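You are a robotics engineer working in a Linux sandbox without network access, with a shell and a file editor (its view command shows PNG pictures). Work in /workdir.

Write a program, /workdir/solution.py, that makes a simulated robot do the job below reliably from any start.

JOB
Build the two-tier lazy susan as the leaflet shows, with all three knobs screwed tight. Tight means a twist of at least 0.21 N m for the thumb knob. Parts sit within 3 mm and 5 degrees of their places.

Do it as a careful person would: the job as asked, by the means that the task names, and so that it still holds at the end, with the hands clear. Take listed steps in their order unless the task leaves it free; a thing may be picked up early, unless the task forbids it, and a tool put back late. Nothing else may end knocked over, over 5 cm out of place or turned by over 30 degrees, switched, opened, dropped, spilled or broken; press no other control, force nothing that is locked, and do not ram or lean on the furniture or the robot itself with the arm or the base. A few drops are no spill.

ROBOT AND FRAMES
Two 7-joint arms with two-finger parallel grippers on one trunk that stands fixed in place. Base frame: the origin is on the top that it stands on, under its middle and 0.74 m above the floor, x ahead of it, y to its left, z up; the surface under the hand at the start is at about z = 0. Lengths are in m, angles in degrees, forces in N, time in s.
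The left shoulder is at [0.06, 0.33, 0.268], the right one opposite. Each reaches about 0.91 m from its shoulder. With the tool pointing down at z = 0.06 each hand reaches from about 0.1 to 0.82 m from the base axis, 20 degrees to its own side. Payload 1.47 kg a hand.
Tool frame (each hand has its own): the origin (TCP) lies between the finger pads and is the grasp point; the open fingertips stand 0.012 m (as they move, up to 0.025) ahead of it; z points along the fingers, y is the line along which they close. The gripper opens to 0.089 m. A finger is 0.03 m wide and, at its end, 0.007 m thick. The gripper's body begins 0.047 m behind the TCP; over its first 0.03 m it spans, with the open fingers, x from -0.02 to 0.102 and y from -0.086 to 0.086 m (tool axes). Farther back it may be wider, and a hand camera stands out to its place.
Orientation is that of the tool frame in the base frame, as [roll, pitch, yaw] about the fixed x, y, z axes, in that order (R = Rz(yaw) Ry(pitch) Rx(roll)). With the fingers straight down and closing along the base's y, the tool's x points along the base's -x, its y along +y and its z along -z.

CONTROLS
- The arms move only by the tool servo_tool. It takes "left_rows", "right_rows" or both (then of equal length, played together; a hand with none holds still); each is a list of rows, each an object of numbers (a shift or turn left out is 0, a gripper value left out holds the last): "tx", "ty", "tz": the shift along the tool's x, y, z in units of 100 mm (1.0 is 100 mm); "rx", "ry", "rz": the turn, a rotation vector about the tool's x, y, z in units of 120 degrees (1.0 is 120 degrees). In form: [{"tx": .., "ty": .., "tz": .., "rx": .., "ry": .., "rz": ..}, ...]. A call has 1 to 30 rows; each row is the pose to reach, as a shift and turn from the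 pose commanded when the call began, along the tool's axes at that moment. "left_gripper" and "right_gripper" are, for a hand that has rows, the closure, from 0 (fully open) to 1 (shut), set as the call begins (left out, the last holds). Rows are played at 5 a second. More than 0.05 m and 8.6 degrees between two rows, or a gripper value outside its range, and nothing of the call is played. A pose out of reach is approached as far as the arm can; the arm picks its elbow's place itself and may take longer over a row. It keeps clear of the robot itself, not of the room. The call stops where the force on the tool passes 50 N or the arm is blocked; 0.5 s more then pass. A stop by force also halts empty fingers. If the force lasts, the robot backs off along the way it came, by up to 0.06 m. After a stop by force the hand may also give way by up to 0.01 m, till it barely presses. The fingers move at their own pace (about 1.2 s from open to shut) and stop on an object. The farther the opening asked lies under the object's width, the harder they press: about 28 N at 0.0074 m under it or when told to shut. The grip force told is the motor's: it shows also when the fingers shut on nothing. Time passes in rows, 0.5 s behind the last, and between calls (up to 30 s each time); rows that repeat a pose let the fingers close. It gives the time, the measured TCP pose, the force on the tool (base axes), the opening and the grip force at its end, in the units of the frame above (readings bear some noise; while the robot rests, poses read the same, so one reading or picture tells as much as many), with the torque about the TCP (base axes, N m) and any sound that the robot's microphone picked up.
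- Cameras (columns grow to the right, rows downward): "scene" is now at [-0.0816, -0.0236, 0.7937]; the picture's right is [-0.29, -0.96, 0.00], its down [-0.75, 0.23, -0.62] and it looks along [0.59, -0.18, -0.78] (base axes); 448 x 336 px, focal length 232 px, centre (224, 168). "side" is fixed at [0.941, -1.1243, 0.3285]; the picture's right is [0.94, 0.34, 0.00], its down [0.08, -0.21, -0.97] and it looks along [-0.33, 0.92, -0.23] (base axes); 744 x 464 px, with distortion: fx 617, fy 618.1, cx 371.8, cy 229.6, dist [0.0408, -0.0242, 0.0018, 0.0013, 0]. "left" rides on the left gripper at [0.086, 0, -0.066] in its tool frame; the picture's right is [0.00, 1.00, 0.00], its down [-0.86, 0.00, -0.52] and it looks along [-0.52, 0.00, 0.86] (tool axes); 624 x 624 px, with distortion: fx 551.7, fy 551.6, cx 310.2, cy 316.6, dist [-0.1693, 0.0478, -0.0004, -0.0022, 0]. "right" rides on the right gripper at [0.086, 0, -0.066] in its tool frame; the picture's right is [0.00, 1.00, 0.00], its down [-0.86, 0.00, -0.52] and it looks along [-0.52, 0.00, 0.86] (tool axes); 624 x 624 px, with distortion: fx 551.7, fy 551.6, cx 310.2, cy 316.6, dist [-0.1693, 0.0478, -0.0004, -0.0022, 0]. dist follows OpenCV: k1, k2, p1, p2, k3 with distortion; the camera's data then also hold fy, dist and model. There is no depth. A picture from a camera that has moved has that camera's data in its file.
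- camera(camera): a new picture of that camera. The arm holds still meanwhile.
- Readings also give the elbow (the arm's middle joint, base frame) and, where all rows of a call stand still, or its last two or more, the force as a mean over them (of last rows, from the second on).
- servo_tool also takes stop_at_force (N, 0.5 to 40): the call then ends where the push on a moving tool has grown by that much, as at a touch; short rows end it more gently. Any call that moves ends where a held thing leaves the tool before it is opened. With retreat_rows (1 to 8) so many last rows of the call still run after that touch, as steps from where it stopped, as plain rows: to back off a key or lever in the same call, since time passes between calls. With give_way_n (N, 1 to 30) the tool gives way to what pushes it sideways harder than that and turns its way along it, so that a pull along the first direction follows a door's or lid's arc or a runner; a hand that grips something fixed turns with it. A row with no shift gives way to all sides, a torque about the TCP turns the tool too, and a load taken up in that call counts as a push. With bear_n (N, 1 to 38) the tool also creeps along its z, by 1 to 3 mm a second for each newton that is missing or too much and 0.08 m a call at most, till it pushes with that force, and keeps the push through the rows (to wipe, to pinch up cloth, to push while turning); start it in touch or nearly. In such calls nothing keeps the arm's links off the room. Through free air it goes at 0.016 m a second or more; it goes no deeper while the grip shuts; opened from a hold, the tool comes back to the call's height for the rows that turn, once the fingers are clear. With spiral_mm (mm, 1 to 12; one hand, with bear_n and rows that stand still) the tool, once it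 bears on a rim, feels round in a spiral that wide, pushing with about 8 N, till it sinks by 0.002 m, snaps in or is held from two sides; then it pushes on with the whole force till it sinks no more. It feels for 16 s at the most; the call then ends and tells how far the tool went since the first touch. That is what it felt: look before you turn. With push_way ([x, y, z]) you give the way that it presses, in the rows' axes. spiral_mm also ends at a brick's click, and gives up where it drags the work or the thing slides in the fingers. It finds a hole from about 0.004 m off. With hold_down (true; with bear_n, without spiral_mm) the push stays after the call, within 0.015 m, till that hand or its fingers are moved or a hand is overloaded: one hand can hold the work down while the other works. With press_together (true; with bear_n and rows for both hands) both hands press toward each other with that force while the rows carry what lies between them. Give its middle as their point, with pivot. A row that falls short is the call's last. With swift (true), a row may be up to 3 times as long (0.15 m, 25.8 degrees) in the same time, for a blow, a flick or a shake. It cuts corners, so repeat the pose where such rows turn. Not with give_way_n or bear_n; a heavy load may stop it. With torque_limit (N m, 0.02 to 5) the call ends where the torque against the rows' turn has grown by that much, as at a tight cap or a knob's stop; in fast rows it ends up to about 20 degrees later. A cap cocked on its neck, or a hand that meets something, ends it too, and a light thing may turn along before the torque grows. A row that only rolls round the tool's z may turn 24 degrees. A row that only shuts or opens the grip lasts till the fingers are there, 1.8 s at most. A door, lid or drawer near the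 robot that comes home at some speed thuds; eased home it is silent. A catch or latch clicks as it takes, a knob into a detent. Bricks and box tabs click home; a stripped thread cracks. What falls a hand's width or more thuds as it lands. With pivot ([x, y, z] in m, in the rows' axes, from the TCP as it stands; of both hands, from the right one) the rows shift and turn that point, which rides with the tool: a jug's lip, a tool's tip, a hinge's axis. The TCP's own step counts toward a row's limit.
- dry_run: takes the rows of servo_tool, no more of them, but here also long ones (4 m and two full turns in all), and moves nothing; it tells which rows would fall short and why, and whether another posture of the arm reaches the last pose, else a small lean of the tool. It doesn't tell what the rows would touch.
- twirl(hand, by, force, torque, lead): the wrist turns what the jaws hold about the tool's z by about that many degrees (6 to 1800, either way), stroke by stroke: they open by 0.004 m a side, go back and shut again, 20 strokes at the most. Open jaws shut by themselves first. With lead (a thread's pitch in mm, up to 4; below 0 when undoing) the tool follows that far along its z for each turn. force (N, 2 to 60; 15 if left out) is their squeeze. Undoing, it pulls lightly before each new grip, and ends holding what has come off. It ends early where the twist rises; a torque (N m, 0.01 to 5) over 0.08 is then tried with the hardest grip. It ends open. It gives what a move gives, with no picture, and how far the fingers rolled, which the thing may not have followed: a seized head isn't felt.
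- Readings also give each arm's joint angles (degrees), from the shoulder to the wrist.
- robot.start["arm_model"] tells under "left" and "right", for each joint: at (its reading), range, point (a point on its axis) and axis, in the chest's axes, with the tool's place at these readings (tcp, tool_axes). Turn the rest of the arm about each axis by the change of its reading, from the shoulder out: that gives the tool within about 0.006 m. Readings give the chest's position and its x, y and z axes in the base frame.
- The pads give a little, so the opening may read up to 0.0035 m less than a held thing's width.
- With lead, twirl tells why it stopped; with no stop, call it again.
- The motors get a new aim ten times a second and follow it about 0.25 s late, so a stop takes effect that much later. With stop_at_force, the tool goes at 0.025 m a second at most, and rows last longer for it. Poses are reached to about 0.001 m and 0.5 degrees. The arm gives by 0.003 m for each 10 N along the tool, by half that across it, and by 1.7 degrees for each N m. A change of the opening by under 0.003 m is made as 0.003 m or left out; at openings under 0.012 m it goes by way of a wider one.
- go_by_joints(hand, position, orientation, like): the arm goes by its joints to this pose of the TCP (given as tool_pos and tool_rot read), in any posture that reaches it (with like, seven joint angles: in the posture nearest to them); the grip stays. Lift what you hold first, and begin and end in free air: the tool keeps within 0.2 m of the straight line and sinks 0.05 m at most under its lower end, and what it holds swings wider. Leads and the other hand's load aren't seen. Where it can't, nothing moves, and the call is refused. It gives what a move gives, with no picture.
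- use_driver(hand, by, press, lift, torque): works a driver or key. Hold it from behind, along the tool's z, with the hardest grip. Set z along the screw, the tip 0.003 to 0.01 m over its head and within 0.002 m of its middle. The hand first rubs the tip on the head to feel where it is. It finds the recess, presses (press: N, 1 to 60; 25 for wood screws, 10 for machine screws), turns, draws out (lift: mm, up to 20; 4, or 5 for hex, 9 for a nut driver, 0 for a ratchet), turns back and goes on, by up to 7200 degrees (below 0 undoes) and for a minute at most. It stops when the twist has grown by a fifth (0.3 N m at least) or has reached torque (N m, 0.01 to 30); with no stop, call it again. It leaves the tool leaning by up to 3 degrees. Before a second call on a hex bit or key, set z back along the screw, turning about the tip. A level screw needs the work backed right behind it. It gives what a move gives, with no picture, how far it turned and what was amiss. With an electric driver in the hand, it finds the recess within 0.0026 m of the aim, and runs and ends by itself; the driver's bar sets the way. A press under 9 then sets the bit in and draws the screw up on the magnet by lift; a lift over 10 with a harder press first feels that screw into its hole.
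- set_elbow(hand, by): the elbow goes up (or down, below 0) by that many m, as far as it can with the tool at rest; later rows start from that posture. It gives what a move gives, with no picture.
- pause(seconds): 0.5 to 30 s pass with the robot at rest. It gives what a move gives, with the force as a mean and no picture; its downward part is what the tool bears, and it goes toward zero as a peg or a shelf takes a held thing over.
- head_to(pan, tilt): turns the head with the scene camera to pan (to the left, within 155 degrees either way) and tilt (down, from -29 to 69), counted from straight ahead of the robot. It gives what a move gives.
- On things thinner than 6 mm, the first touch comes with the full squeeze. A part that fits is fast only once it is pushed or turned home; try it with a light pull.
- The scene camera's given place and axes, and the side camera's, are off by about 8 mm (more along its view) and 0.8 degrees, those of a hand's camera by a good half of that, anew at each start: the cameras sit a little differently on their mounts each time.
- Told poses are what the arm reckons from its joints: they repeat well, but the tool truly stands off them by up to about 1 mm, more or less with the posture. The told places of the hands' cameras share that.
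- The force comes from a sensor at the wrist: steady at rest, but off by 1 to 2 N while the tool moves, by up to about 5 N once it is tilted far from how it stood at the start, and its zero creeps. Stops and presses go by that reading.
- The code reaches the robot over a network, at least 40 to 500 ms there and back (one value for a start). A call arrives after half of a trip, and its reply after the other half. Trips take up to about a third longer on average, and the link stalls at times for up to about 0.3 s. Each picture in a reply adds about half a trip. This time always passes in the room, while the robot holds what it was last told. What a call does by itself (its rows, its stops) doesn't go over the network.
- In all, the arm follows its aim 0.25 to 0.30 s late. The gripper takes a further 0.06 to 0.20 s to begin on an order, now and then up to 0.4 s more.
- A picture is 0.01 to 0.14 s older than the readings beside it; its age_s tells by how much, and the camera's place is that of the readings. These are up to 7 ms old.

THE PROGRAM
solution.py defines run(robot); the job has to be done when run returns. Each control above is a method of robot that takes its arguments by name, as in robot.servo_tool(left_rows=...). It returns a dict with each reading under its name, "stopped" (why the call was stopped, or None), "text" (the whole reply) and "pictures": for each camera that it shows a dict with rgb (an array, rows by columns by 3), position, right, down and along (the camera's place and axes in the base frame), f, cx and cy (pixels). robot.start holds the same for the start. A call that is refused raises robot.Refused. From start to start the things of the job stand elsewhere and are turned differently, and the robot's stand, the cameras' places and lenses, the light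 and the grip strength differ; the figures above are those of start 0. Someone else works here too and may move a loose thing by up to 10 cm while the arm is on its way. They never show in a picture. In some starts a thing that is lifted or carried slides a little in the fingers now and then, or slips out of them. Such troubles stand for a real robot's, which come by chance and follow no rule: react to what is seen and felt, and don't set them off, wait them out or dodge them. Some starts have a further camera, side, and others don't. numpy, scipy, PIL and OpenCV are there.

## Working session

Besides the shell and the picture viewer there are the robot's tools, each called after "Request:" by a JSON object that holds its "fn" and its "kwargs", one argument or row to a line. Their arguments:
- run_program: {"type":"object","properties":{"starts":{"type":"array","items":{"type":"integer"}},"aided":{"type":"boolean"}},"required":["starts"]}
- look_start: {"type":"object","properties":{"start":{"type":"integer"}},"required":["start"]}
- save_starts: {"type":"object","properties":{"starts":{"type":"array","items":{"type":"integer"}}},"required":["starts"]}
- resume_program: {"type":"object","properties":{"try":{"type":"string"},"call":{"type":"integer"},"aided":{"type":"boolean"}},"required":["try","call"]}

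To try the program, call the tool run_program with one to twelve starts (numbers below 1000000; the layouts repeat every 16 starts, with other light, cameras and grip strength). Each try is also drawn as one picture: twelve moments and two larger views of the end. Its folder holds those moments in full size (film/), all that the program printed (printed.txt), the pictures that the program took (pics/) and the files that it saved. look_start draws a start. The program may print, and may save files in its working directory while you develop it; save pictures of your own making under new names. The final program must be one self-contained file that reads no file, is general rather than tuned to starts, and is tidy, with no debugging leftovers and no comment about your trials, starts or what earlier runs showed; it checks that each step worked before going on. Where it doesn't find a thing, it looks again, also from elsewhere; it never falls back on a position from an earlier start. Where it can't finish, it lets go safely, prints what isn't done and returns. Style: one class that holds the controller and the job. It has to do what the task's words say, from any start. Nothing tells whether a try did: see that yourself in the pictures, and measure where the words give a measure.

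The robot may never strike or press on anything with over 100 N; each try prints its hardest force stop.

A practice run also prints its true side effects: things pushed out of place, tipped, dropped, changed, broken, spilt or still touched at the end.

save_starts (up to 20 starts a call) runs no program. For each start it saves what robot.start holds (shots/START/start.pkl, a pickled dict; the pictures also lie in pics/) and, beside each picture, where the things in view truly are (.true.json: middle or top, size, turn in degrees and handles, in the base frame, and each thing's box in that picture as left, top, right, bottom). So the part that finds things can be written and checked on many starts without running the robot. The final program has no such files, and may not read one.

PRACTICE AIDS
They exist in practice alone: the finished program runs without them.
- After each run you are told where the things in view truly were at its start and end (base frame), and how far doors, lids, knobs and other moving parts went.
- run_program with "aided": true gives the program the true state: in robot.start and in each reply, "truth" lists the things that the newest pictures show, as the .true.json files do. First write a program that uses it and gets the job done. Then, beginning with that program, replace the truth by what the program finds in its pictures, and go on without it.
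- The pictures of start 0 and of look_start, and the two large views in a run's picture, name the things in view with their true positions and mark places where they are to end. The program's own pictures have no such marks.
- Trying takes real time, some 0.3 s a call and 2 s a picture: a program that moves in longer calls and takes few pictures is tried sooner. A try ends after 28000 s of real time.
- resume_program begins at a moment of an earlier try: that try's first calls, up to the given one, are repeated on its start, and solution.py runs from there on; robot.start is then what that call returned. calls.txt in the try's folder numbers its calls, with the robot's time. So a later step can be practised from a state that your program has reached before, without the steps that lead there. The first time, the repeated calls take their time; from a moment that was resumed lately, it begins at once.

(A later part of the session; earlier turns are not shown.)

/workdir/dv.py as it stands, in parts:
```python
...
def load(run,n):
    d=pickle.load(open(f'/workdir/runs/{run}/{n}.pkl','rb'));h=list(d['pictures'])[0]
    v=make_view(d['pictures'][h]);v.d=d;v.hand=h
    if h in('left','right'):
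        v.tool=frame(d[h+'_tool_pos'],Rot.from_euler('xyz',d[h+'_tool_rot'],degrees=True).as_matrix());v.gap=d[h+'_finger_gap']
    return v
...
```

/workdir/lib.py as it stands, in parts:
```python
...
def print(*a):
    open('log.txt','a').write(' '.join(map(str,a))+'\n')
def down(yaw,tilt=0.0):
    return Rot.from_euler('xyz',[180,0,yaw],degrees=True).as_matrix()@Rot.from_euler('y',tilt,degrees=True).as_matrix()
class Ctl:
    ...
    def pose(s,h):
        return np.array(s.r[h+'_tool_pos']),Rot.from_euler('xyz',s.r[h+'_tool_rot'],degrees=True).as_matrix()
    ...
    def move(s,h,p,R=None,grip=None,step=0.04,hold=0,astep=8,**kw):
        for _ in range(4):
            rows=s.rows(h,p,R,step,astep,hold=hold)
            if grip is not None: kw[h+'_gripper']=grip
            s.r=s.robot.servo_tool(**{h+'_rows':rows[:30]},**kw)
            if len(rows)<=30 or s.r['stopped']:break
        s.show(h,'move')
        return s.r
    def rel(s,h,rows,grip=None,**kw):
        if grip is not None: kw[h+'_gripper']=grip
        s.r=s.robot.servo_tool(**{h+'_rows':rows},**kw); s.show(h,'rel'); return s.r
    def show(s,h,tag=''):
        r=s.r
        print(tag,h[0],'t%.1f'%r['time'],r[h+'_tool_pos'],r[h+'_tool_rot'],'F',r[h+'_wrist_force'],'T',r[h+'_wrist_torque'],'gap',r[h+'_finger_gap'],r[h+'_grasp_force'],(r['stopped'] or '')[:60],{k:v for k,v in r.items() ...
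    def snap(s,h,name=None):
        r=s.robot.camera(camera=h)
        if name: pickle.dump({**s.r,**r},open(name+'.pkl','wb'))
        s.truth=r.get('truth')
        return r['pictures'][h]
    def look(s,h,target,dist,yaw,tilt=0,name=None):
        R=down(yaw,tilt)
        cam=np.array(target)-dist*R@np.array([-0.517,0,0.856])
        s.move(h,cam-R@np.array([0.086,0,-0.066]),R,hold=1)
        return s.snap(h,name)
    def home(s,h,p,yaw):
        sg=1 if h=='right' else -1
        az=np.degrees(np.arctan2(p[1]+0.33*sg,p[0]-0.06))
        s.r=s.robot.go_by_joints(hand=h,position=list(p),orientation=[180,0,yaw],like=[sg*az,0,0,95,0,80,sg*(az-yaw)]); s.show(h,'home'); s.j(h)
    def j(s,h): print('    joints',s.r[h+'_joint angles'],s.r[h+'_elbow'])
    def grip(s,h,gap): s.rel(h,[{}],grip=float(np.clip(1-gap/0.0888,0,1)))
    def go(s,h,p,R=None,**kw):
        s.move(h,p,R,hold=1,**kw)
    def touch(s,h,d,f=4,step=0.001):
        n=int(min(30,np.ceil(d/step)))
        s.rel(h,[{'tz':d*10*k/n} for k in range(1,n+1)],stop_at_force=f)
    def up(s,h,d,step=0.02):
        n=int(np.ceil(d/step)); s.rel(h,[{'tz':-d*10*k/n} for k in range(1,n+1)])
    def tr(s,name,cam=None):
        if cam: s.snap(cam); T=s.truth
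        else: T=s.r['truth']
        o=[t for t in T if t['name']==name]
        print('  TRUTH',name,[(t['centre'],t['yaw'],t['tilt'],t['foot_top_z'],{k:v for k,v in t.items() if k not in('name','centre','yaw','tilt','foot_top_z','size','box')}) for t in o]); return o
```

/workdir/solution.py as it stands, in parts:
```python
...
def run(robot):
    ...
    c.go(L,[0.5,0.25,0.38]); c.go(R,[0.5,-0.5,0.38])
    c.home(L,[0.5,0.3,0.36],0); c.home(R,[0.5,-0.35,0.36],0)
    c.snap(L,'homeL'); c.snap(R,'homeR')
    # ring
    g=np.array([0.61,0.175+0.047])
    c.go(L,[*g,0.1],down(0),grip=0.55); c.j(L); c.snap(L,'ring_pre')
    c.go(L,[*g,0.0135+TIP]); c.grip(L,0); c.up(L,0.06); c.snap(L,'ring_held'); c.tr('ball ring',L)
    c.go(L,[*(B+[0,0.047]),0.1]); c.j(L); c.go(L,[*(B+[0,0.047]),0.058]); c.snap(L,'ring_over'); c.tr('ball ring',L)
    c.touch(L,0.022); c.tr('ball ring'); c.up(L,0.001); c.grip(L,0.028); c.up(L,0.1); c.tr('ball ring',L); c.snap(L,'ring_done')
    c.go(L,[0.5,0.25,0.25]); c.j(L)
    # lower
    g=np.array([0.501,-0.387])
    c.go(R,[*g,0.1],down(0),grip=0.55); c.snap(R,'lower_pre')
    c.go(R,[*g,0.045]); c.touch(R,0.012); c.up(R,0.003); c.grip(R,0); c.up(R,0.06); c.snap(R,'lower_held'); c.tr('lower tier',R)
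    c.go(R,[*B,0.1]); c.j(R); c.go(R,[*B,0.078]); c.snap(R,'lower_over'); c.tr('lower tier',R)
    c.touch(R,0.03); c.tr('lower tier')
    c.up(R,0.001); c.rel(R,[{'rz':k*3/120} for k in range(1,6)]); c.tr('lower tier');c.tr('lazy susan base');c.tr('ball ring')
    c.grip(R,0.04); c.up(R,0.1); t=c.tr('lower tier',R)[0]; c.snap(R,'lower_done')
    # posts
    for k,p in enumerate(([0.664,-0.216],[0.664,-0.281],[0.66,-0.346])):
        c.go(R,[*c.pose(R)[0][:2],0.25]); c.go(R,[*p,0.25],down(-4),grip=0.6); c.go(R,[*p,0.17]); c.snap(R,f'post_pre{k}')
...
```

```bash
cd /workdir; grep -v "^move" runs/006*/log.txt | sed 's/, /,/g' | cut -c1-260
```

```text
home l t8.2 [0.5004,0.3002,0.3603] [179.9,0.1,-0.2] F [0.2,-0.3,0.0] T [0.04,0.03,0.0] gap 0.0887 0.1  
    joints [3.5,-6.9,0.3,102.8,0.2,84.2,3.6] [0.077,0.3288,0.5648]
home r t12.2 [0.5004,-0.3495,0.36] [179.9,0.1,-0.1] F [0.1,-0.3,-0.3] T [0.04,0.01,0.0] gap 0.0887 0.0  
    joints [0.0,-7.0,-2.3,102.9,-0.4,84.1,-2.2] [0.0758,-0.3319,0.565]
    joints [8.1,25.4,3.3,105.2,-1.7,49.2,12.3] [0.231,0.3029,0.5099]
rel l t18.1 [0.6105,0.2224,0.0387] [-179.9,-0.3,0.2] F [0.0,-0.3,0.3] T [0.07,-0.01,0.0] gap 0.0184 27.7  
rel l t19.4 [0.6101,0.2225,0.0991] [-179.9,-0.2,0.2] F [0.2,-0.6,-0.8] T [0.13,0.02,0.0] gap 0.0184 28.7  
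  TRUTH ball ring [([0.61,0.177,0.074],91.0,0,[0.069,0.079],{})]
    joints [29.8,22.3,10.3,110.4,-5.6,47.7,43.3] [0.193,0.2431,0.5191]
  TRUTH ball ring [([0.478,-0.056,0.033],91.0,0,[0.028,0.038],{})]
rel l t28.4 [0.478,-0.0114,0.0422] [180.0,-0.2,0.2] F [0.0,-1.1,0.8] T [0.02,0.04,-0.02] gap 0.0184 27.9 stopped in row 20 (left hand): the force on the tool changed 
  TRUTH ball ring [([0.478,-0.057,0.018],91.0,0,[0.012,0.023],{})]
rel l t29.3 [0.4778,-0.0114,0.0425] [-179.9,-0.3,0.2] F [1.1,-3.3,-1.5] T [0.08,0.0,0.05] gap 0.0184 27.8  
rel l t30.6 [0.478,-0.0106,0.0434] [-179.9,-0.3,0.2] F [0.0,-0.3,0.2] T [0.04,0.0,0.0] gap 0.0275 0.1  
rel l t32.3 [0.478,-0.0107,0.1426] [180.0,-0.3,0.2] F [-0.2,-0.1,0.3] T [0.03,-0.02,-0.01] gap 0.0275 0.1  
  TRUTH ball ring [([0.478,-0.057,0.017],91.0,0,[0.012,0.022],{})]
    joints [11.9,-5.1,-1.5,118.8,-0.2,66.3,10.9] [0.0861,0.3259,0.565]
rel r t41.7 [0.5035,-0.3882,0.0409] [179.6,-0.3,0.0] F [-0.5,1.2,3.3] T [-0.02,0.05,0.0] gap 0.0425 0.1 stopped in row 11 (right hand): the force on the tool change 
rel r t42.6 [0.5037,-0.3892,0.0438] [179.7,-0.5,-0.1] F [0.7,0.5,1.9] T [0.05,-0.02,0.0] gap 0.0419 0.1  
rel r t48.3 [0.5045,-0.3885,0.0449] [179.6,-0.3,-0.1] F [0.3,1.2,3.5] T [0.05,-0.03,0.02] gap 0.0212 22.9  
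rel r t49.6 [0.5026,-0.389,0.1032] [179.6,-0.2,-0.2] F [0.0,-0.1,0.1] T [0.02,-0.01,0.01] gap 0.0 20.5  
  TRUTH lower tier [([0.548,-0.333,0.021],158.0,0,[0.009,0.033],{})]
    joints [22.1,15.6,11.5,120.0,-5.0,44.9,37.0] [0.175,-0.2718,0.5358]
  TRUTH lower tier [([0.548,-0.333,0.021],158.0,0,[0.009,0.033],{})]
rel r t58.0 [0.4784,-0.0578,0.0655] [179.6,-0.1,-0.2] F [0.0,-0.3,0.2] T [0.03,0.02,0.01] gap 0.0 20.2 stopped in row 16 (right hand): the force on the tool change 
  TRUTH lower tier [([0.548,-0.333,0.021],158.0,0,[0.009,0.033],{})]
rel r t58.9 [0.4783,-0.058,0.0666] [179.6,-0.1,-0.2] F [0.0,-0.2,-0.3] T [0.04,0.0,0.0] gap 0.0 19.6  
rel r t60.6 [0.4782,-0.058,0.0662] [179.6,-0.1,-15.0] F [0.2,-0.1,-0.3] T [0.02,0.03,0.0] gap 0.0 20.3  
  TRUTH lower tier [([0.548,-0.333,0.021],158.0,0,[0.009,0.033],{})]
  TRUTH lazy susan base [([0.478,-0.058,0.021],-89.0,0,[0.0,0.041],{})]
  TRUTH ball ring [([0.478,-0.057,0.017],91.0,0,[0.012,0.022],{})]
rel r t62.1 [0.4782,-0.058,0.0662] [179.6,-0.1,-15.4] F [0.2,-0.1,-0.4] T [0.02,0.03,0.0] gap 0.04 0.1  
rel r t63.8 [0.4774,-0.0578,0.1669] [179.6,-0.1,-15.4] F [0.2,-0.1,-0.3] T [0.03,0.03,0.0] gap 0.04 0.0  
  TRUTH lower tier [([0.548,-0.333,0.021],158.0,0,[0.009,0.033],{})]
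rel r t72.5 [0.6646,-0.2151,0.1052] [179.8,0.1,-3.8] F [0.1,-0.3,-0.1] T [0.0,0.01,0.0] gap 0.0121 27.8  
rel r t74.2 [0.6645,-0.215,0.1258] [179.9,0.0,-3.8] F [0.2,-0.2,-0.5] T [0.04,0.02,0.0] gap 0.0121 27.5  
rel r t76.3 [0.6642,-0.2146,0.25] [179.8,0.1,-3.7] F [0.1,-0.1,-1.0] T [0.02,0.02,-0.01] gap 0.0121 27.8  
    joints [9.2,29.1,2.3,73.8,-1.3,77.2,15.3] [0.2461,-0.2979,0.4981]
  TRUTH lower tier [([0.548,-0.333,0.021],158.0,0,[0.009,0.033],{})]
    joints [25.5,-5.2,2.7,119.1,0.1,66.0,140.3] [0.0821,-0.317,0.565]
  TRUTH square post [([0.454,-0.119,0.105],-22.0,0,[0.048,0.162],{}),([0.664,-0.281,0.066],86.0,0,[0.009,0.123],{}),([0.66,-0.346,0.066],86.0,0,[0.009,0.123],{})]
rel r t89.0 [0.4537,-0.1184,0.1155] [-179.8,-0.1,-112.1] F [0.2,-0.2,-0.6] T [0.03,0.03,0.0] gap 0.0121 27.3  
  TRUTH square post [([0.454,-0.118,0.075],-22.0,0,[0.018,0.132],{}),([0.664,-0.281,0.066],86.0,0,[0.009,0.123],{}),([0.66,-0.346,0.066],86.0,0,[0.009,0.123],{})]
rel r t91.3 [0.4563,-0.1167,0.1098] [-179.6,0.3,-112.1] F [-3.6,-1.4,18.7] T [-0.04,0.27,0.01] gap 0.0121 28.4  
  TRUTH square post [([0.456,-0.117,0.069],-22.0,1,[0.012,0.126],{}),([0.664,-0.281,0.066],86.0,0,[0.009,0.123],{}),([0.66,-0.346,0.066],86.0,0,[0.009,0.123],{})]
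rel r t93.2 [0.4561,-0.1168,0.1097] [-179.6,0.3,-112.1] F [0.1,-0.1,-0.4] T [0.02,0.01,0.0] gap 0.0301 0.1  
rel r t94.7 [0.4535,-0.119,0.1784] [179.9,0.1,-112.1] F [0.1,-0.2,-0.5] T [0.03,0.01,0.0] gap 0.0301 0.1  
  TRUTH square post [([0.456,-0.118,0.069],-22.0,0,[0.012,0.126],{}),([0.664,-0.281,0.066],86.0,0,[0.009,0.123],{}),([0.66,-0.346,0.066],86.0,0,[0.009,0.123],{})]
  TRUTH lower tier [([0.548,-0.333,0.021],158.0,0,[0.009,0.033],{})]
rel r t104.8 [0.6645,-0.2811,0.1051] [-179.9,0.1,-4.0] F [0.1,-0.3,-0.3] T [0.05,0.0,0.0] gap 0.0121 27.8  
rel r t106.5 [0.6648,-0.2811,0.125] [-179.9,0.1,-4.0] F [0.0,-0.1,-0.8] T [0.02,0.01,-0.01] gap 0.0121 27.8  
rel r t108.6 [0.6638,-0.281,0.2501] [-179.9,0.1,-4.0] F [0.1,-0.3,-1.0] T [0.04,0.02,0.0] gap 0.0121 27.9  
    joints [4.8,26.9,-0.3,77.3,0.3,76.0,8.5] [0.2391,-0.315,0.5059]
  TRUTH lower tier [([0.548,-0.333,0.021],158.0,0,[0.009,0.033],{})]
    joints [22.3,16.8,9.4,92.4,-3.2,70.9,24.5] [0.1811,-0.2709,0.5341]
  TRUTH square post [([0.456,-0.118,0.069],-22.0,0,[0.012,0.126],{}),([0.543,-0.05,0.085],98.0,2,[0.028,0.143],{}),([0.66,-0.346,0.066],86.0,0,[0.009,0.123],{})]
rel r t118.3 [0.5441,-0.0485,0.1291] [179.8,-0.3,7.8] F [0.2,-0.2,0.2] T [0.04,0.0,0.0] gap 0.0121 27.9 stopped in row 22 (right hand): the force on the tool change 
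  TRUTH square post [([0.456,-0.118,0.069],-22.0,0,[0.012,0.126],{}),([0.544,-0.049,0.069],98.0,2,[0.012,0.127],{}),([0.66,-0.346,0.066],86.0,0,[0.009,0.123],{})]
rel r t120.6 [0.5492,-0.047,0.1284] [-179.9,-1.4,7.8] F [0.4,-0.9,19.1] T [-0.06,0.03,0.0] gap 0.0121 27.6  
  TRUTH square post [([0.456,-0.118,0.069],-22.0,0,[0.012,0.126],{}),([0.547,-0.048,0.069],98.0,6,[0.012,0.127],{}),([0.66,-0.346,0.066],86.0,0,[0.009,0.123],{})]
rel r t122.9 [0.5489,-0.0472,0.1284] [-179.9,-1.5,7.8] F [0.0,-0.1,-0.2] T [0.03,0.01,0.0] gap 0.0301 0.0  
rel r t124.4 [0.543,-0.0487,0.1934] [179.8,-0.3,7.9] F [-0.2,-0.1,-0.5] T [0.0,-0.01,0.0] gap 0.0301 0.0  
  TRUTH square post [([0.456,-0.118,0.069],-22.0,0,[0.012,0.126],{}),([0.54,-0.051,0.069],98.0,2,[0.012,0.126],{}),([0.66,-0.346,0.066],86.0,0,[0.009,0.123],{})]
  TRUTH lower tier [([0.548,-0.333,0.021],158.0,0,[0.009,0.033],{})]
rel r t132.9 [0.6604,-0.3457,0.1047] [179.8,0.0,-3.6] F [0.1,-0.1,-0.5] T [0.02,0.01,-0.01] gap 0.0121 27.9  
rel r t134.6 [0.6606,-0.3457,0.1254] [179.8,0.0,-3.6] F [0.1,-0.1,-0.8] T [0.01,0.02,0.0] gap 0.0121 27.7  
rel r t136.7 [0.6598,-0.3455,0.2502] [179.8,0.0,-3.6] F [0.1,-0.2,-1.1] T [0.02,0.03,0.0] gap 0.0121 28.2  
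    joints [0.3,25.4,-2.3,79.5,0.8,75.1,1.7] [0.2332,-0.3311,0.5099]
  TRUTH lower tier [([0.548,-0.333,0.021],158.0,0,[0.009,0.033],{})]
    joints [17.2,5.0,24.3,107.7,-2.2,67.5,-85.3] [0.1239,-0.2881,0.5561]
  TRUTH square post [([0.456,-0.118,0.069],-22.0,0,[0.012,0.126],{}),([0.542,-0.05,0.069],98.0,0,[0.012,0.126],{}),([0.438,-0.006,0.107],-142.0,0,[0.05,0.164],{})]
rel r t150.0 [0.4374,-0.0052,0.1162] [179.8,0.0,127.5] F [0.1,-0.2,-0.7] T [0.04,0.01,0.0] gap 0.0121 27.6  
  TRUTH square post [([0.456,-0.118,0.069],-22.0,0,[0.012,0.126],{}),([0.542,-0.05,0.069],98.0,0,[0.012,0.126],{}),([0.438,-0.006,0.077],-142.0,0,[0.02,0.134],{})]
rel r t152.3 [0.4398,-0.004,0.1076] [179.7,0.2,127.5] F [-2.9,-4.0,18.9] T [-0.24,0.28,0.01] gap 0.0121 27.6  
  TRUTH square post [([0.456,-0.117,0.069],-22.0,0,[0.012,0.126],{}),([0.542,-0.05,0.069],98.0,0,[0.012,0.126],{}),([0.44,-0.005,0.069],-142.0,1,[0.012,0.126],{})]
rel r t154.2 [0.4398,-0.0041,0.1075] [179.8,0.2,127.5] F [0.1,-0.3,-0.4] T [0.04,0.02,0.0] gap 0.0301 0.0  
rel r t155.7 [0.4373,-0.0059,0.1765] [179.7,-0.1,127.8] F [0.2,-0.3,-0.4] T [0.04,0.03,0.0] gap 0.0301 0.0  
  TRUTH square post [([0.456,-0.118,0.069],-22.0,0,[0.012,0.126],{}),([0.542,-0.05,0.069],98.0,0,[0.012,0.126],{}),([0.44,-0.005,0.069],-142.0,0,[0.012,0.126],{})]
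  TRUTH lower tier [([0.548,-0.333,0.021],158.0,0,[0.009,0.033],{})]
```

```bash
cd /workdir
python3 - <<'E'
import pickle
for n in ('homeR','ring_done','lower_pre','post_held1','post_over1'):
    d=pickle.load(open(f'/workdir/runs/006_start3/{n}.pkl','rb'));print(n,d['time'],[(t['centre']) for t in d['truth'] if t['name'] in ('lower tier',) or (t['name']=='square post' and 'post' in n)])
s=open('/workdir/lib.py').read()
s=s.replace("print(tag,h[0],'t%.1f'%r['time'],r[h+'_tool_pos'],r[h+'_tool_rot'],'F',r[h+'_wrist_force'],'T',r[h+'_wrist_torque'],'gap',r[h+'_finger_gap'],r[h+'_grasp_force'],(r['stopped'] or '')[:60],","print(tag,h[0],'%.1f %.1f %.1f'%tuple(np.array(r[h+'_tool_pos'])*1e3),r[h+'_tool_rot'][2],'F',*r[h+'_wrist_force'],'Tz',r[h+'_wrist_torque'][2],'gap',r[h+'_finger_gap'],(r['stopped'] or '')[11:17],")
s=s.replace("def rel(s,h,rows,grip=None,**kw):","def rel(s,h,rows,grip=None,tag='rel',**kw):").replace("s.show(h,'rel')","s.show(h,tag)").replace("for k in range(1,n+1)])\n","for k in range(1,n+1)],tag='move')\n").replace("stop_at_force=f)","stop_at_force=f,tag='touch')")
s=s.replace("print('  TRUTH',name,[(t['centre'],t['yaw'],t['tilt'],t['foot_top_z'],{k:v for k,v in t.items() if k not in('name','centre','yaw','tilt','foot_top_z','size','box')}) for t in o]); return o",
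"if near is not None: o=[min(o,key=lambda t:np.linalg.norm(np.array(t['centre'][:2])-near[:2]))]\n        print('  T',name,*[(*t['centre'][:2],t['yaw'],t['tilt'],t['foot_top_z'],*[(k,v) for k,v in t.items() if k not in('name','centre','yaw','tilt','foot_top_z','size','box')]) for t in o]); return o[0]").replace("def tr(s,name,cam=None):","def tr(s,name,cam=None,near=None):")
open('/workdir/lib.py','w').write(s)
E
cat > e4.py <<'E'
def U(a): return np.array([np.cos(np.radians(a)),np.sin(np.radians(a))])
def run(robot):
    c=Ctl(robot); L,R='left','right'; TIP=0.025
    xy=lambda t:np.array(t['centre'][:2])
    c.go(L,[0.5,0.25,0.38]); c.go(R,[0.55,-0.35,0.38])
    c.home(L,[0.55,0.3,0.36],0); c.home(R,[0.55,-0.3,0.36],0)
    c.snap(L,'homeL'); c.snap(R,'homeR')
    def hover(h,name,z,yaw,grip,off=(0,0),near=None,tag=''):
        t=c.tr(name,'scene',near)
        for i in range(3):
            g=xy(t); c.go(h,[*(g+off),z],down(yaw(t)),grip=grip); c.snap(h,f'{name.split()[-1]}{tag}_pre{i}')
            t=c.tr(name,'scene',g)
            if np.linalg.norm(xy(t)-g)<0.002: return t,g+off
    t,g=hover(L,'ball ring',0.1,lambda t:0,0.55,(0,0.047))
    c.go(L,[*g,0.0135+TIP]); c.grip(L,0); c.up(L,0.06); c.snap(L,'ring_held')
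    B=xy(c.tr('lazy susan base','scene'))
    c.go(L,[*(B+[0,0.046]),0.1]); c.go(L,[*(B+[0,0.046]),0.058]); c.snap(L,'ring_over')
    c.touch(L,0.022); c.up(L,0.001); c.grip(L,0.028); c.up(L,0.1); c.tr('ball ring',L); c.snap(L,'ring_done')
    c.go(L,[0.55,0.2,0.2],down(90)); 
    t,g=hover(R,'lower tier',0.1,lambda t:-60,0.55,tag='L')
    c.go(R,[*g,0.046]); c.touch(R,0.012); c.go(R,[*g,0.0395]); c.grip(R,0); c.up(R,0.06); c.snap(R,'lower_held'); c.tr('lower tier',R)
    c.go(R,[*B,0.1]); c.go(R,[*B,0.078]); c.snap(R,'lower_over'); c.tr('lower tier',R); c.show(R)
    c.touch(R,0.03); c.tr('lower tier')
    c.up(R,0.001); c.rel(R,[{'rz':k*3/120} for k in range(1,6)]); c.tr('lower tier');c.tr('lazy susan base');c.tr('ball ring')
    c.grip(R,0.04); c.up(R,0.1); c.tr('lower tier',R); c.snap(R,'lower_done')
    for k,p in enumerate(([0.715,-0.236],[0.719,-0.301],[0.717,-0.366])):
        c.go(R,[*c.pose(R)[0][:2],0.25]); c.go(R,[*p,0.25],down(0),grip=0.6)
        t,p=hover(R,'square post',0.17,lambda t:(t['yaw']+45)%90-45,0.6,near=p,tag=str(k))
        c.go(R,[*p,0.105]); c.grip(R,0); c.up(R,0.02,0.004); c.up(R,0.125); c.snap(R,f'post_held{k}')
        t=c.tr('lower tier','scene')
        a=t['yaw']+90+120*k; q=xy(t)+0.066*U(a)
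        yaw=(a+45)%90-45
        c.go(R,[*q,0.25],down(yaw)); c.go(R,[*q,0.146]); c.snap(R,f'post_over{k}');c.tr('square post',R,q)
        c.touch(R,0.03,6); c.tr('square post',None,q); c.rel(R,[{}]*8,bear_n=10); c.tr('square post',None,q); c.tr('lower tier'); c.snap(R,f'post_in{k}')
        c.grip(R,0.03); c.up(R,0.08); c.tr('square post',R,q); c.snap(R,f'post_done{k}')
    c.look(R,[*B,0.08],0.28,-60,0,'posts_done')
    c.go(R,[0.5,-0.35,0.25],down(-90))
    t,g=hover(L,'upper tier',0.1,lambda t:0,0.7,(0,0.0935),tag='U')
    c.go(L,[*g,0.0395]); c.grip(L,0); c.up(L,0.03,0.005); c.tr('upper tier',L); c.snap(L,'upper_held0'); c.up(L,0.13); c.tr('upper tier',L); c.snap(L,'upper_held1'); c.show(L)
    print(c.r['left_wrist_torque'])
    lo=c.tr('lower tier','scene'); dy=(lo['yaw']-t['yaw']+60)%120-60
    g=xy(lo)+0.0935*U(90+dy)
    c.go(L,[*g,0.2],down(dy),step=0.02); t=c.tr('upper tier',L); c.snap(L,'upper_over');c.snap(R,'upper_overR')
E
cat lib.py e4.py > solution.py
```

```text
homeR 12.2 [[0.501, -0.387, 0.021]]
ring_done 32.3 [[0.501, -0.387, 0.021]]
lower_pre 37.5 [[0.551, -0.346, 0.021]]
post_held1 108.6 [[0.548, -0.333, 0.021], [0.456, -0.118, 0.069], [0.663, -0.281, 0.19], [0.66, -0.346, 0.066]]
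post_over1 112.8 [[0.548, -0.333, 0.021], [0.456, -0.118, 0.069], [0.543, -0.05, 0.085], [0.66, -0.346, 0.066]]
```

Request:
{"fn": "run_program", "kwargs": {
  "starts": [2],
  "aided": true
}}

```text
start 2: the program ran to its end; ended at 214 s after 136 calls; force stops 0; side effects: lazy upper is still touched; picture: runs/007_start2/film.png
truly, at the start (base frame, m): lazy susan base middle [0.53, -0.067, 0.021], turned -8.0 degrees; ball ring middle [0.67, 0.141, 0.014], turned 96.0 degrees; lower tier middle [0.547, -0.409, 0.021], turned 175.0 degrees; square post middle [0.715, -0.236, 0.066], turned 89.0 degrees; square post middle [0.719, -0.301, 0.066], turned 89.0 degrees; square post middle [0.717, -0.366, 0.066], turned 89.0 degrees; upper tier middle [0.529, 0.255, 0.017], turned 61.0 degrees; thumb knob middle [0.687, 0.263, 0.024], turned -84.0 degrees; thumb knob middle [0.694, 0.361, 0.024], turned 12.0 degrees; thumb knob middle [0.558, 0.077, 0.024], turned 164.0 degrees; lower tier board middle [0.607, -0.344, 0.011], turned 89.0 degrees; upper tier board middle [0.577, 0.217, 0.005], turned 96.0 degrees; lazy susan leaflet middle [0.29, -0.193, 0.133], turned 82.0 degrees; small yellow t-shirt middle [0.352, 0.511, 0.032], its own corners (two of the hem, then the upper outer ends) [[0.431, 0.515, 0.001], [0.359, 0.507, 0.001], [0.303, 0.609, 0.001], [0.407, 0.434, 0.001]], the middle of its top edge [0.268, 0.534, 0.005], 21% lying open
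truly, at the end (base frame, m): lazy susan base middle [0.53, -0.067, 0.021], turned -8.0 degrees; ball ring middle [0.529, -0.067, 0.017], turned 95.0 degrees; lower tier middle [0.53, -0.067, 0.034], turned 161.0 degrees; square post middle [0.508, -0.13, 0.083], turned 70.0 degrees; square post middle [0.595, -0.055, 0.083], turned 101.0 degrees; square post middle [0.487, -0.017, 0.083], turned 132.0 degrees; upper tier middle [0.53, -0.066, 0.173], turned 40.0 degrees; thumb knob middle [0.687, 0.263, 0.024], turned -84.0 degrees; thumb knob middle [0.694, 0.361, 0.024], turned 12.0 degrees; thumb knob middle [0.558, 0.077, 0.024], turned 164.0 degrees; lower tier board middle [0.607, -0.344, 0.011], turned 89.0 degrees; upper tier board middle [0.577, 0.217, 0.005], turned 96.0 degrees; lazy susan leaflet middle [0.29, -0.193, 0.133], turned 82.0 degrees
```

```bash
cd /workdir; grep -v -E "^(move|home|    joints)" runs/007*/log.txt | uniq | sed 's/, /,/g' | cut -c1-200; tail -1 runs/007*/calls.txt
```

```text
  T ball ring (0.67,0.141,96.0,0,[0.009,0.019])
rel l 670.2 188.1 39.0 0.0 F 0.0 0.0 0.2 Tz 0.0 gap 0.0184  
  T lazy susan base (0.53,-0.067,-8.0,0,[0.0,0.041])
touch l 530.3 -21.0 42.1 0.1 F 0.1 -0.1 0.6 Tz 0.03 gap 0.0184 row 19 
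rel l 530.3 -21.0 42.6 0.1 F -0.1 0.0 -0.2 Tz -0.01 gap 0.0275  
  T ball ring (0.529,-0.067,95.0,0,[0.012,0.022])
  T lower tier (0.547,-0.409,175.0,0,[0.009,0.033])
touch r 547.3 -407.8 37.1 -60.1 F -0.2 -0.1 0.7 Tz 0.01 gap 0.0405 row 12 
rel r 547.1 -409.6 39.1 -60.1 F 0.0 0.2 0.1 Tz -0.05 gap 0.0235  
  T lower tier (0.546,-0.409,175.0,0,[0.069,0.093])
  T lower tier (0.529,-0.068,175.0,0,[0.047,0.073])
 r 529.8 -68.3 78.2 -60.0 F 0.0 -0.1 -1.8 Tz 0.0 gap 0.0235  
touch r 530.2 -67.5 52.3 -60.0 F 0.3 0.1 -1.8 Tz 0.01 gap 0.0235 row 29 
  T lower tier (0.53,-0.067,175.0,0,[0.022,0.046])
rel r 530.2 -67.6 52.8 -75.0 F 0.1 0.0 -1.6 Tz 0.0 gap 0.0235  
  T lower tier (0.53,-0.067,161.0,0,[0.022,0.047])
  T lazy susan base (0.53,-0.067,-8.0,0,[0.0,0.041])
  T ball ring (0.529,-0.067,95.0,0,[0.012,0.022])
rel r 530.2 -67.8 53.1 -74.9 F 0.1 -0.1 -0.1 Tz 0.0 gap 0.0401  
  T lower tier (0.53,-0.067,161.0,0,[0.022,0.046])
  T square post (0.715,-0.236,89.0,0,[0.009,0.123])
rel r 715.5 -236.1 105.2 -1.1 F 0.1 0.0 0.0 Tz 0.01 gap 0.0119  
  T lower tier (0.53,-0.067,161.0,0,[0.022,0.046])
  T square post (0.508,-0.129,71.0,0,[0.049,0.163])
touch r 509.0 -129.7 122.4 -19.0 F 0.0 -0.3 0.9 Tz 0.0 gap 0.0119 row 28 
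  T square post (0.509,-0.129,71.0,0,[0.026,0.14])
rel r 510.0 -129.7 122.0 -18.9 F -2.4 -2.4 10.6 Tz 0.06 gap 0.0119  
  T square post (0.51,-0.13,71.0,0,[0.026,0.14])
  T lower tier (0.53,-0.067,162.0,0,[0.022,0.047])
rel r 509.9 -129.9 122.2 -19.0 F 0.1 0.0 0.2 Tz 0.0 gap 0.0299  
  T square post (0.51,-0.13,71.0,0,[0.026,0.14])
  T square post (0.719,-0.301,89.0,0,[0.009,0.123])
rel r 719.1 -301.2 105.4 -1.1 F 0.1 -0.2 0.2 Tz 0.01 gap 0.0119  
  T lower tier (0.53,-0.067,162.0,0,[0.022,0.046])
  T square post (0.595,-0.054,102.0,0,[0.05,0.164])
touch r 595.2 -53.4 122.4 12.2 F 0.0 -0.1 0.6 Tz 0.0 gap 0.0119 row 29 
  T square post (0.595,-0.054,102.0,0,[0.026,0.14])
rel r 596.8 -53.2 121.7 12.2 F -0.5 -0.5 10.0 Tz 0.01 gap 0.0119  
  T square post (0.596,-0.053,102.0,1,[0.025,0.14])
  T lower tier (0.53,-0.067,162.0,1,[0.02,0.05])
rel r 596.6 -53.0 122.1 12.2 F 0.2 0.0 0.0 Tz 0.0 gap 0.0299  
  T square post (0.595,-0.053,102.0,0,[0.026,0.14])
  T square post (0.717,-0.366,89.0,0,[0.009,0.123])
rel r 717.0 -366.9 105.3 -0.7 F 0.4 -0.2 0.3 Tz 0.01 gap 0.0119  
  T lower tier (0.53,-0.067,162.0,0,[0.022,0.046])
  T square post (0.486,-0.019,132.0,0,[0.049,0.163])
touch r 486.6 -17.7 123.6 41.6 F 0.4 0.1 0.5 Tz 0.01 gap 0.0119 row 28 
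  T square post (0.486,-0.018,132.0,0,[0.026,0.14])
rel r 487.5 -16.8 123.6 41.7 F -0.9 0.6 9.1 Tz -0.01 gap 0.0119  
  T square post (0.487,-0.017,132.0,0,[0.026,0.14])
  T lower tier (0.53,-0.067,161.0,0,[0.022,0.046])
rel r 487.3 -17.2 123.6 41.7 F 0.6 -0.1 0.1 Tz 0.01 gap 0.0299  
  T square post (0.487,-0.017,132.0,0,[0.026,0.14])
  T upper tier (0.529,0.255,61.0,0,[0.009,0.025])
rel l 529.0 349.0 39.8 0.0 F -0.1 0.2 0.0 Tz -0.03 gap 0.0031  
  T upper tier (0.528,0.256,60.0,2,[0.03,0.056])
  T upper tier (0.529,0.256,60.0,2,[0.16,0.187])
 l 528.4 348.8 199.9 0.0 F 0.1 0.0 -1.7 Tz -0.01 gap 0.0037  
[0.13,0.02,-0.01]
  T lower tier (0.53,-0.067,161.0,0,[0.022,0.046])
  T upper tier (0.53,-0.066,40.0,3,[0.159,0.188])
136 214.2 s camera
```

```bash
cd /workdir
cat > e5.py <<'E'
def U(a): return np.array([np.cos(np.radians(a)),np.sin(np.radians(a))])
def run(robot):
    c=Ctl(robot); L,R='left','right'; TIP=0.025
    xy=lambda t:np.array(t['centre'][:2])
    B=np.array([0.53,-0.067])
    p,Rm=c.pose(L)
    R2=Rm@Rot.from_euler('x',-3,degrees=True).as_matrix()
    p=p+(Rm-R2)@[0,0,0.022]
    c.go(L,p+[0,-0.001,-0.02],R2); c.tr('upper tier',L); c.snap(L,'upper_over')
    c.look(R,[*B,0.13],0.3,-100,-15,'upper_overR')
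    p,_=c.pose(L)
    c.move(L,p-[0,0,0.028],step=0.001,stop_at_force=4); c.show(L); c.tr('upper tier',L); c.snap(L,'upper_on')
    c.grip(L,0.02); c.up(L,0.08); c.tr('upper tier',L); c.snap(L,'upper_done'); c.snap(R,'upper_doneR')
    c.go(R,[0.5,-0.35,0.25],down(-90))
    for k,p in enumerate(([0.687,0.263],[0.694,0.361],[0.558,0.077])):
        t=c.tr('thumb knob','scene',p); p=xy(t)
        c.go(L,[*p,0.24],down((t['yaw']+22.5)%45-22.5),grip=0.5); c.go(L,[*p,0.1]); c.snap(L,f'knob_pre{k}')
        c.go(L,[*p,0.009+0.015+TIP]); c.grip(L,0); c.up(L,0.19); c.snap(L,f'knob_held{k}')
        t=c.tr('upper tier','scene'); q=xy(t)+0.066*U(t['yaw']+90+120*k)
        c.go(L,[*q,0.24],down(60)); c.go(L,[*q,0.187]); c.snap(L,f'knob_over{k}'); c.tr('thumb knob',L,q)
        c.touch(L,0.02,3); c.tr('thumb knob',L,q); c.snap(L,f'knob_on{k}')
        if k==0:
            for i in range(3):
                c.r=robot.twirl(hand=L,by=1800,force=15,torque=0.28,lead=1.0); c.show(L,'twirl'); print(c.r['time'],c.r['stopped']); c.tr('thumb knob',L,q); c.tr('upper tier')
                if c.r['stopped']: break
        elif k==1:
            c.rel(L,[{'rz':j*20/120} for j in range(1,11)],bear_n=3); c.tr('thumb knob',L,q); c.tr('upper tier')
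            for i in range(3):
                c.r=robot.twirl(hand=L,by=720,force=15,torque=0.28,lead=1.25); c.show(L,'twirl'); print(c.r['time'],c.r['stopped']); c.tr('thumb knob',L,q); c.tr('upper tier')
        else: break
        c.grip(L,0.045); c.up(L,0.07); c.snap(L,f'knob_done{k}')
E
cat lib.py e5.py > solution.py
```

```text
(no output)
```

Request:
{"fn": "resume_program", "kwargs": {
  "try": "007_start2",
  "call": 136,
  "aided": true
}}

```text
start 2: the program ran to its end; ended at 478 s after 82 calls; force stops 0; side effects: lazy upper is still touched; picture: runs/008_start2/film.png
truly, at the start (base frame, m): lazy susan base middle [0.53, -0.067, 0.021], turned -8.0 degrees; ball ring middle [0.67, 0.141, 0.014], turned 96.0 degrees; lower tier middle [0.547, -0.409, 0.021], turned 175.0 degrees; square post middle [0.715, -0.236, 0.066], turned 89.0 degrees; square post middle [0.719, -0.301, 0.066], turned 89.0 degrees; square post middle [0.717, -0.366, 0.066], turned 89.0 degrees; upper tier middle [0.529, 0.255, 0.017], turned 61.0 degrees; thumb knob middle [0.687, 0.263, 0.024], turned -84.0 degrees; thumb knob middle [0.694, 0.361, 0.024], turned 12.0 degrees; thumb knob middle [0.558, 0.077, 0.024], turned 164.0 degrees; lower tier board middle [0.607, -0.344, 0.011], turned 89.0 degrees; upper tier board middle [0.577, 0.217, 0.005], turned 96.0 degrees; lazy susan leaflet middle [0.29, -0.193, 0.133], turned 82.0 degrees; small yellow t-shirt middle [0.352, 0.511, 0.032], its own corners (two of the hem, then the upper outer ends) [[0.431, 0.515, 0.001], [0.359, 0.507, 0.001], [0.303, 0.609, 0.001], [0.407, 0.434, 0.001]], the middle of its top edge [0.268, 0.534, 0.005], 21% lying open
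truly, at the end (base frame, m): lazy susan base middle [0.53, -0.067, 0.021], turned -8.0 degrees; ball ring middle [0.53, -0.066, 0.017], turned 94.0 degrees; lower tier middle [0.529, -0.067, 0.034], turned 144.0 degrees; square post middle [0.49, -0.12, 0.083], turned 54.0 degrees; square post middle [0.595, -0.074, 0.083], turned 84.0 degrees; square post middle [0.503, -0.007, 0.083], turned 112.0 degrees; upper tier middle [0.53, -0.066, 0.134], turned 24.0 degrees; thumb knob middle [0.503, -0.007, 0.145], turned -68.0 degrees; thumb knob middle [0.694, 0.361, 0.024], turned 12.0 degrees; thumb knob middle [0.558, 0.077, 0.024], turned 164.0 degrees; lazy susan leaflet middle [0.29, -0.193, 0.133], turned 82.0 degrees; lower tier board middle [0.607, -0.344, 0.011], turned 89.0 degrees; upper tier board middle [0.577, 0.217, 0.005], turned 96.0 degrees
```

```bash
cd /workdir; grep -v -E "^(move|home|    joints)" runs/008*/log.txt | uniq | sed 's/, /,/g' | cut -c1-420; tail -1 runs/008*/calls.txt
```

```text
  T upper tier (0.531,-0.068,41.0,1,[0.149,0.168])
 l 563.1 20.8 153.7 -19.7 F 0.0 0.1 1.8 Tz -0.01 gap 0.0031  
  T upper tier (0.531,-0.068,40.0,4,[0.121,0.153])
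rel l 562.8 21.0 152.6 -20.2 F 0.2 0.8 1.5 Tz 0.01 gap 0.0197  
  T upper tier (0.53,-0.068,40.0,0,[0.126,0.142])
  T thumb knob (0.687,0.263,-84.0,0,[0.009,0.039])
rel l 687.5 262.6 49.7 6.1 F -0.1 0.2 0.1 Tz -0.01 gap 0.0279  
  T upper tier (0.53,-0.068,40.0,0,[0.126,0.142])
  T thumb knob (0.487,-0.016,-31.0,0,[0.145,0.176])
touch l 488.0 -17.1 177.5 60.3 F -0.5 0.2 0.8 Tz -0.01 gap 0.0275 row 13 
  T thumb knob (0.487,-0.016,-31.0,0,[0.136,0.166])
twirl l 490.0 -15.9 174.8 160.1 F 0.0 0.1 0.2 Tz -0.01 gap 0.0415  {'fingers rolled': 1160.0,'strokes': 7}
322.2 None
  T thumb knob (0.489,-0.015,-107.0,0,[0.133,0.163])
  T upper tier (0.529,-0.068,37.0,0,[0.126,0.142])
twirl l 492.3 -15.4 172.5 130.2 F 0.1 0.1 0.3 Tz -0.01 gap 0.0411  {'fingers rolled': 930.0,'strokes': 6}
384.0 None
  T thumb knob (0.491,-0.015,47.0,1,[0.13,0.16])
  T upper tier (0.53,-0.068,35.0,0,[0.126,0.142])
twirl l 508.1 -7.4 183.9 164.7 F 0.2 0.1 0.3 Tz 0.0 gap 0.0411 o hard {'fingers rolled': 140.0,'strokes': 3}
418.4 it turns too hard,or the strokes slip,at about 0.27 N m
  T thumb knob (0.503,-0.006,-68.0,0,[0.13,0.16])
  T upper tier (0.531,-0.066,24.0,0,[0.126,0.142])
rel l 508.1 -7.4 183.8 164.7 F 0.0 0.2 0.3 Tz -0.01 gap 0.0452  
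  T thumb knob (0.694,0.361,12.0,0,[0.009,0.039])
rel l 564.7 104.7 248.8 118.3 F -0.1 0.0 0.2 Tz 0.0 gap 0.0  
  T upper tier (0.531,-0.066,24.0,0,[0.126,0.142])
  T thumb knob (0.503,-0.006,-68.0,0,[0.13,0.16])
touch l 492.4 -120.1 168.5 118.7 F 0.0 0.1 0.5 Tz 0.0 gap 0.0  
  T thumb knob (0.503,-0.006,-68.0,0,[0.13,0.16])
rel l 492.7 -119.2 167.0 104.7 F 0.1 0.0 0.1 Tz 0.0 gap 0.0  
  T thumb knob (0.503,-0.006,-68.0,0,[0.13,0.16])
  T upper tier (0.531,-0.066,24.0,0,[0.126,0.142])
twirl l 492.6 -119.5 167.2 104.7 F -0.1 0.2 0.2 Tz 0.0 gap 0.0 e shut {'fingers rolled': 0.0,'strokes': 0}
449.2 the jaws are shut,and hold nothing
  T thumb knob (0.503,-0.006,-68.0,0,[0.13,0.16])
  T upper tier (0.531,-0.066,24.0,0,[0.126,0.142])
twirl l 492.7 -119.5 167.2 104.7 F 0.0 0.0 0.2 Tz 0.0 gap 0.0 e shut {'fingers rolled': 0.0,'strokes': 0}
452.2 the jaws are shut,and hold nothing
  T thumb knob (0.503,-0.006,-68.0,0,[0.13,0.16])
  T upper tier (0.531,-0.066,24.0,0,[0.126,0.142])
twirl l 492.6 -119.5 167.2 104.7 F 0.0 0.1 0.2 Tz 0.0 gap 0.0 e shut {'fingers rolled': 0.0,'strokes': 0}
455.3 the jaws are shut,and hold nothing
  T thumb knob (0.503,-0.006,-68.0,0,[0.13,0.16])
  T upper tier (0.531,-0.066,24.0,0,[0.126,0.142])
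rel l 492.6 -119.5 167.1 104.7 F 0.0 0.0 0.1 Tz 0.0 gap 0.0452  
  T thumb knob (0.558,0.077,164.0,0,[0.009,0.039])
rel l 509.1 -69.9 161.5 105.5 F -0.3 0.1 0.4 Tz 0.0 gap 0.0  
  T upper tier (0.53,-0.066,24.0,0,[0.126,0.142])
  T thumb knob (0.503,-0.007,-68.0,0,[0.13,0.16])
touch l 510.8 -68.6 154.6 106.0 F -0.3 -0.4 1.8 Tz 0.0 gap 0.0  
  T thumb knob (0.503,-0.007,-68.0,0,[0.13,0.16])
218 477.6 s camera
```

```bash
cd /workdir
grep -A9 "^418" runs/008*/log.txt | cut -c1-300; grep -n twirl runs/008*/calls.txt | head -3; python3 - <<'E'
import pickle
d=pickle.load(open(f'/workdir/runs/008_start2/knob_pre1.pkl','rb'));print({k:v for k,v in d.items() if k not in('truth','pictures','text') and 'wrist' not in k and 'chest' not in k})
E
```

```text
418.4 it turns too hard, or the strokes slip, at about 0.27 N m
  T thumb knob (0.503, -0.006, -68.0, 0, [0.13, 0.16])
  T upper tier (0.531, -0.066, 24.0, 0, [0.126, 0.142])
rel l 508.1 -7.4 183.8 164.7 F 0.0 0.2 0.3 Tz -0.01 gap 0.0452  
move l 506.0 -10.4 253.6 164.7 F -0.2 0.2 0.2 Tz 0.0 gap 0.0452  
  T thumb knob (0.694, 0.361, 12.0, 0, [0.009, 0.039])
move l 563.7 101.9 249.9 118.3 F -0.1 0.1 0.3 Tz 0.0 gap 0.0452  
move l 564.8 104.8 248.9 118.3 F -0.1 0.0 0.2 Tz -0.01 gap 0.0452  
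move l 564.7 104.7 248.9 118.3 F -0.2 -0.1 0.4 Tz 0.0 gap 0.0452  
rel l 564.7 104.7 248.8 118.3 F -0.1 0.0 0.2 Tz 0.0 gap 0.0  
167:167 322.2 s twirl
169:169 384.0 s twirl
171:171 418.4 s twirl
{'stopped': None, 'time': 428.6, 'left_tool_pos': [0.5648, 0.1048, 0.2489], 'left_tool_rot': [177.8, -0.7, 118.3], 'left_finger_gap': 0.0452, 'left_grasp_force': 0.0, 'left_joint angles': [-23.1, 87.2, 122.3, 89.0, -89.8, 123.1, -175.6], 'left_elbow': [0.345, 0.403, 0.3111], 'left hand out of reach, approached as far as the arm can': 'row 1 (row 1: joint 7 at its end (1 is at the shoulder); short by 0.033 m and 0.0 degrees)', 'right_tool_pos': [0.5, -0.3503, 0.2497], 'right_tool_rot': [180.0, 0.0, -89.7], 'right_finger_gap': 0.0299, 'right_grasp_force': 0.0, 'right_joint angles': [8.4, -6.4, -10.6, 120.2, -1.3, 66.1, 88.1], 'right_elbow': [0.0801, -0.3369, 0.565], "left joints allow a turn about the tool's z of": [0.0, -350.0], 'head pan, tilt': [-1.3, 45.7], 'taken': ''}
```

```bash
cd /workdir; cat > e6.py <<'E'
def run(robot):
    c=Ctl(robot); L='left'
    q=np.array([0.491,-0.015]); c.j(L)
    t=c.tr('thumb knob',L,q)
    p,Rm=c.pose(L)
    if c.r['left_joint angles'][6]<0:
        c.go(L,[*q,0.171],down(220));c.go(L,[*q,0.171],down(0))
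    c.go(L,[*q,0.171],down(92)); c.j(L)
    c.grip(L,0); c.snap(L,'k0')
    c.rel(L,[{'rz':j*4/120} for j in range(1,31)],torque_limit=0.08); print(c.r['stopped']); c.tr('thumb knob',None,q)
    if not c.r['stopped']:
        c.rel(L,[{'rz':j*3/120} for j in range(1,21)],torque_limit=0.08); print(c.r['stopped']); c.tr('thumb knob',None,q)
    for i in range(22):
        c.rel(L,[{'rz':2.5/120},{'rz':5/120},{'rz':5/120},{'rz':5/120}]); 
        T=c.r['truth']; print('      ',[(t['yaw'],t['tilt']) for t in T if t['name'] in('upper tier','lazy susan base') or (t['name'] in('thumb knob','square post') and np.linalg.norm(t['centre'][:2]-q)<.02)])
    c.grip(L,0.045); c.up(L,0.05)
E
cat lib.py e6.py > solution.py
```

```text
(no output)
```

Request:
{"fn": "resume_program", "kwargs": {
  "try": "008_start2",
  "call": 169,
  "aided": true
}}

```text
start 2: the program ran to its end; ended at 448 s after 31 calls; force stops 0; side effects: none; picture: runs/009_start2/film.png
truly, at the start (base frame, m): lazy susan base middle [0.53, -0.067, 0.021], turned -8.0 degrees; ball ring middle [0.67, 0.141, 0.014], turned 96.0 degrees; lower tier middle [0.547, -0.409, 0.021], turned 175.0 degrees; square post middle [0.715, -0.236, 0.066], turned 89.0 degrees; square post middle [0.719, -0.301, 0.066], turned 89.0 degrees; square post middle [0.717, -0.366, 0.066], turned 89.0 degrees; upper tier middle [0.529, 0.255, 0.017], turned 61.0 degrees; thumb knob middle [0.687, 0.263, 0.024], turned -84.0 degrees; thumb knob middle [0.694, 0.361, 0.024], turned 12.0 degrees; thumb knob middle [0.558, 0.077, 0.024], turned 164.0 degrees; lower tier board middle [0.607, -0.344, 0.011], turned 89.0 degrees; upper tier board middle [0.577, 0.217, 0.005], turned 96.0 degrees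; lazy susan leaflet middle [0.29, -0.193, 0.133], turned 82.0 degrees; small yellow t-shirt middle [0.352, 0.511, 0.032], its own corners (two of the hem, then the upper outer ends) [[0.431, 0.515, 0.001], [0.359, 0.507, 0.001], [0.303, 0.609, 0.001], [0.407, 0.434, 0.001]], the middle of its top edge [0.268, 0.534, 0.005], 21% lying open
truly, at the end (base frame, m): lazy susan base middle [0.53, -0.067, 0.021], turned -8.0 degrees; lower tier middle [0.53, -0.067, 0.034], turned 163.0 degrees; square post middle [0.51, -0.13, 0.083], turned 73.0 degrees; square post middle [0.595, -0.052, 0.083], turned 103.0 degrees; square post middle [0.485, -0.019, 0.083], turned 132.0 degrees; upper tier middle [0.53, -0.066, 0.134], turned 43.0 degrees; thumb knob middle [0.485, -0.019, 0.145], turned -54.0 degrees; thumb knob middle [0.694, 0.361, 0.024], turned 12.0 degrees; thumb knob middle [0.558, 0.077, 0.024], turned 164.0 degrees; lower tier board middle [0.607, -0.344, 0.011], turned 89.0 degrees; lazy susan leaflet middle [0.29, -0.193, 0.133], turned 82.0 degrees; upper tier board middle [0.577, 0.217, 0.005], turned 96.0 degrees
```

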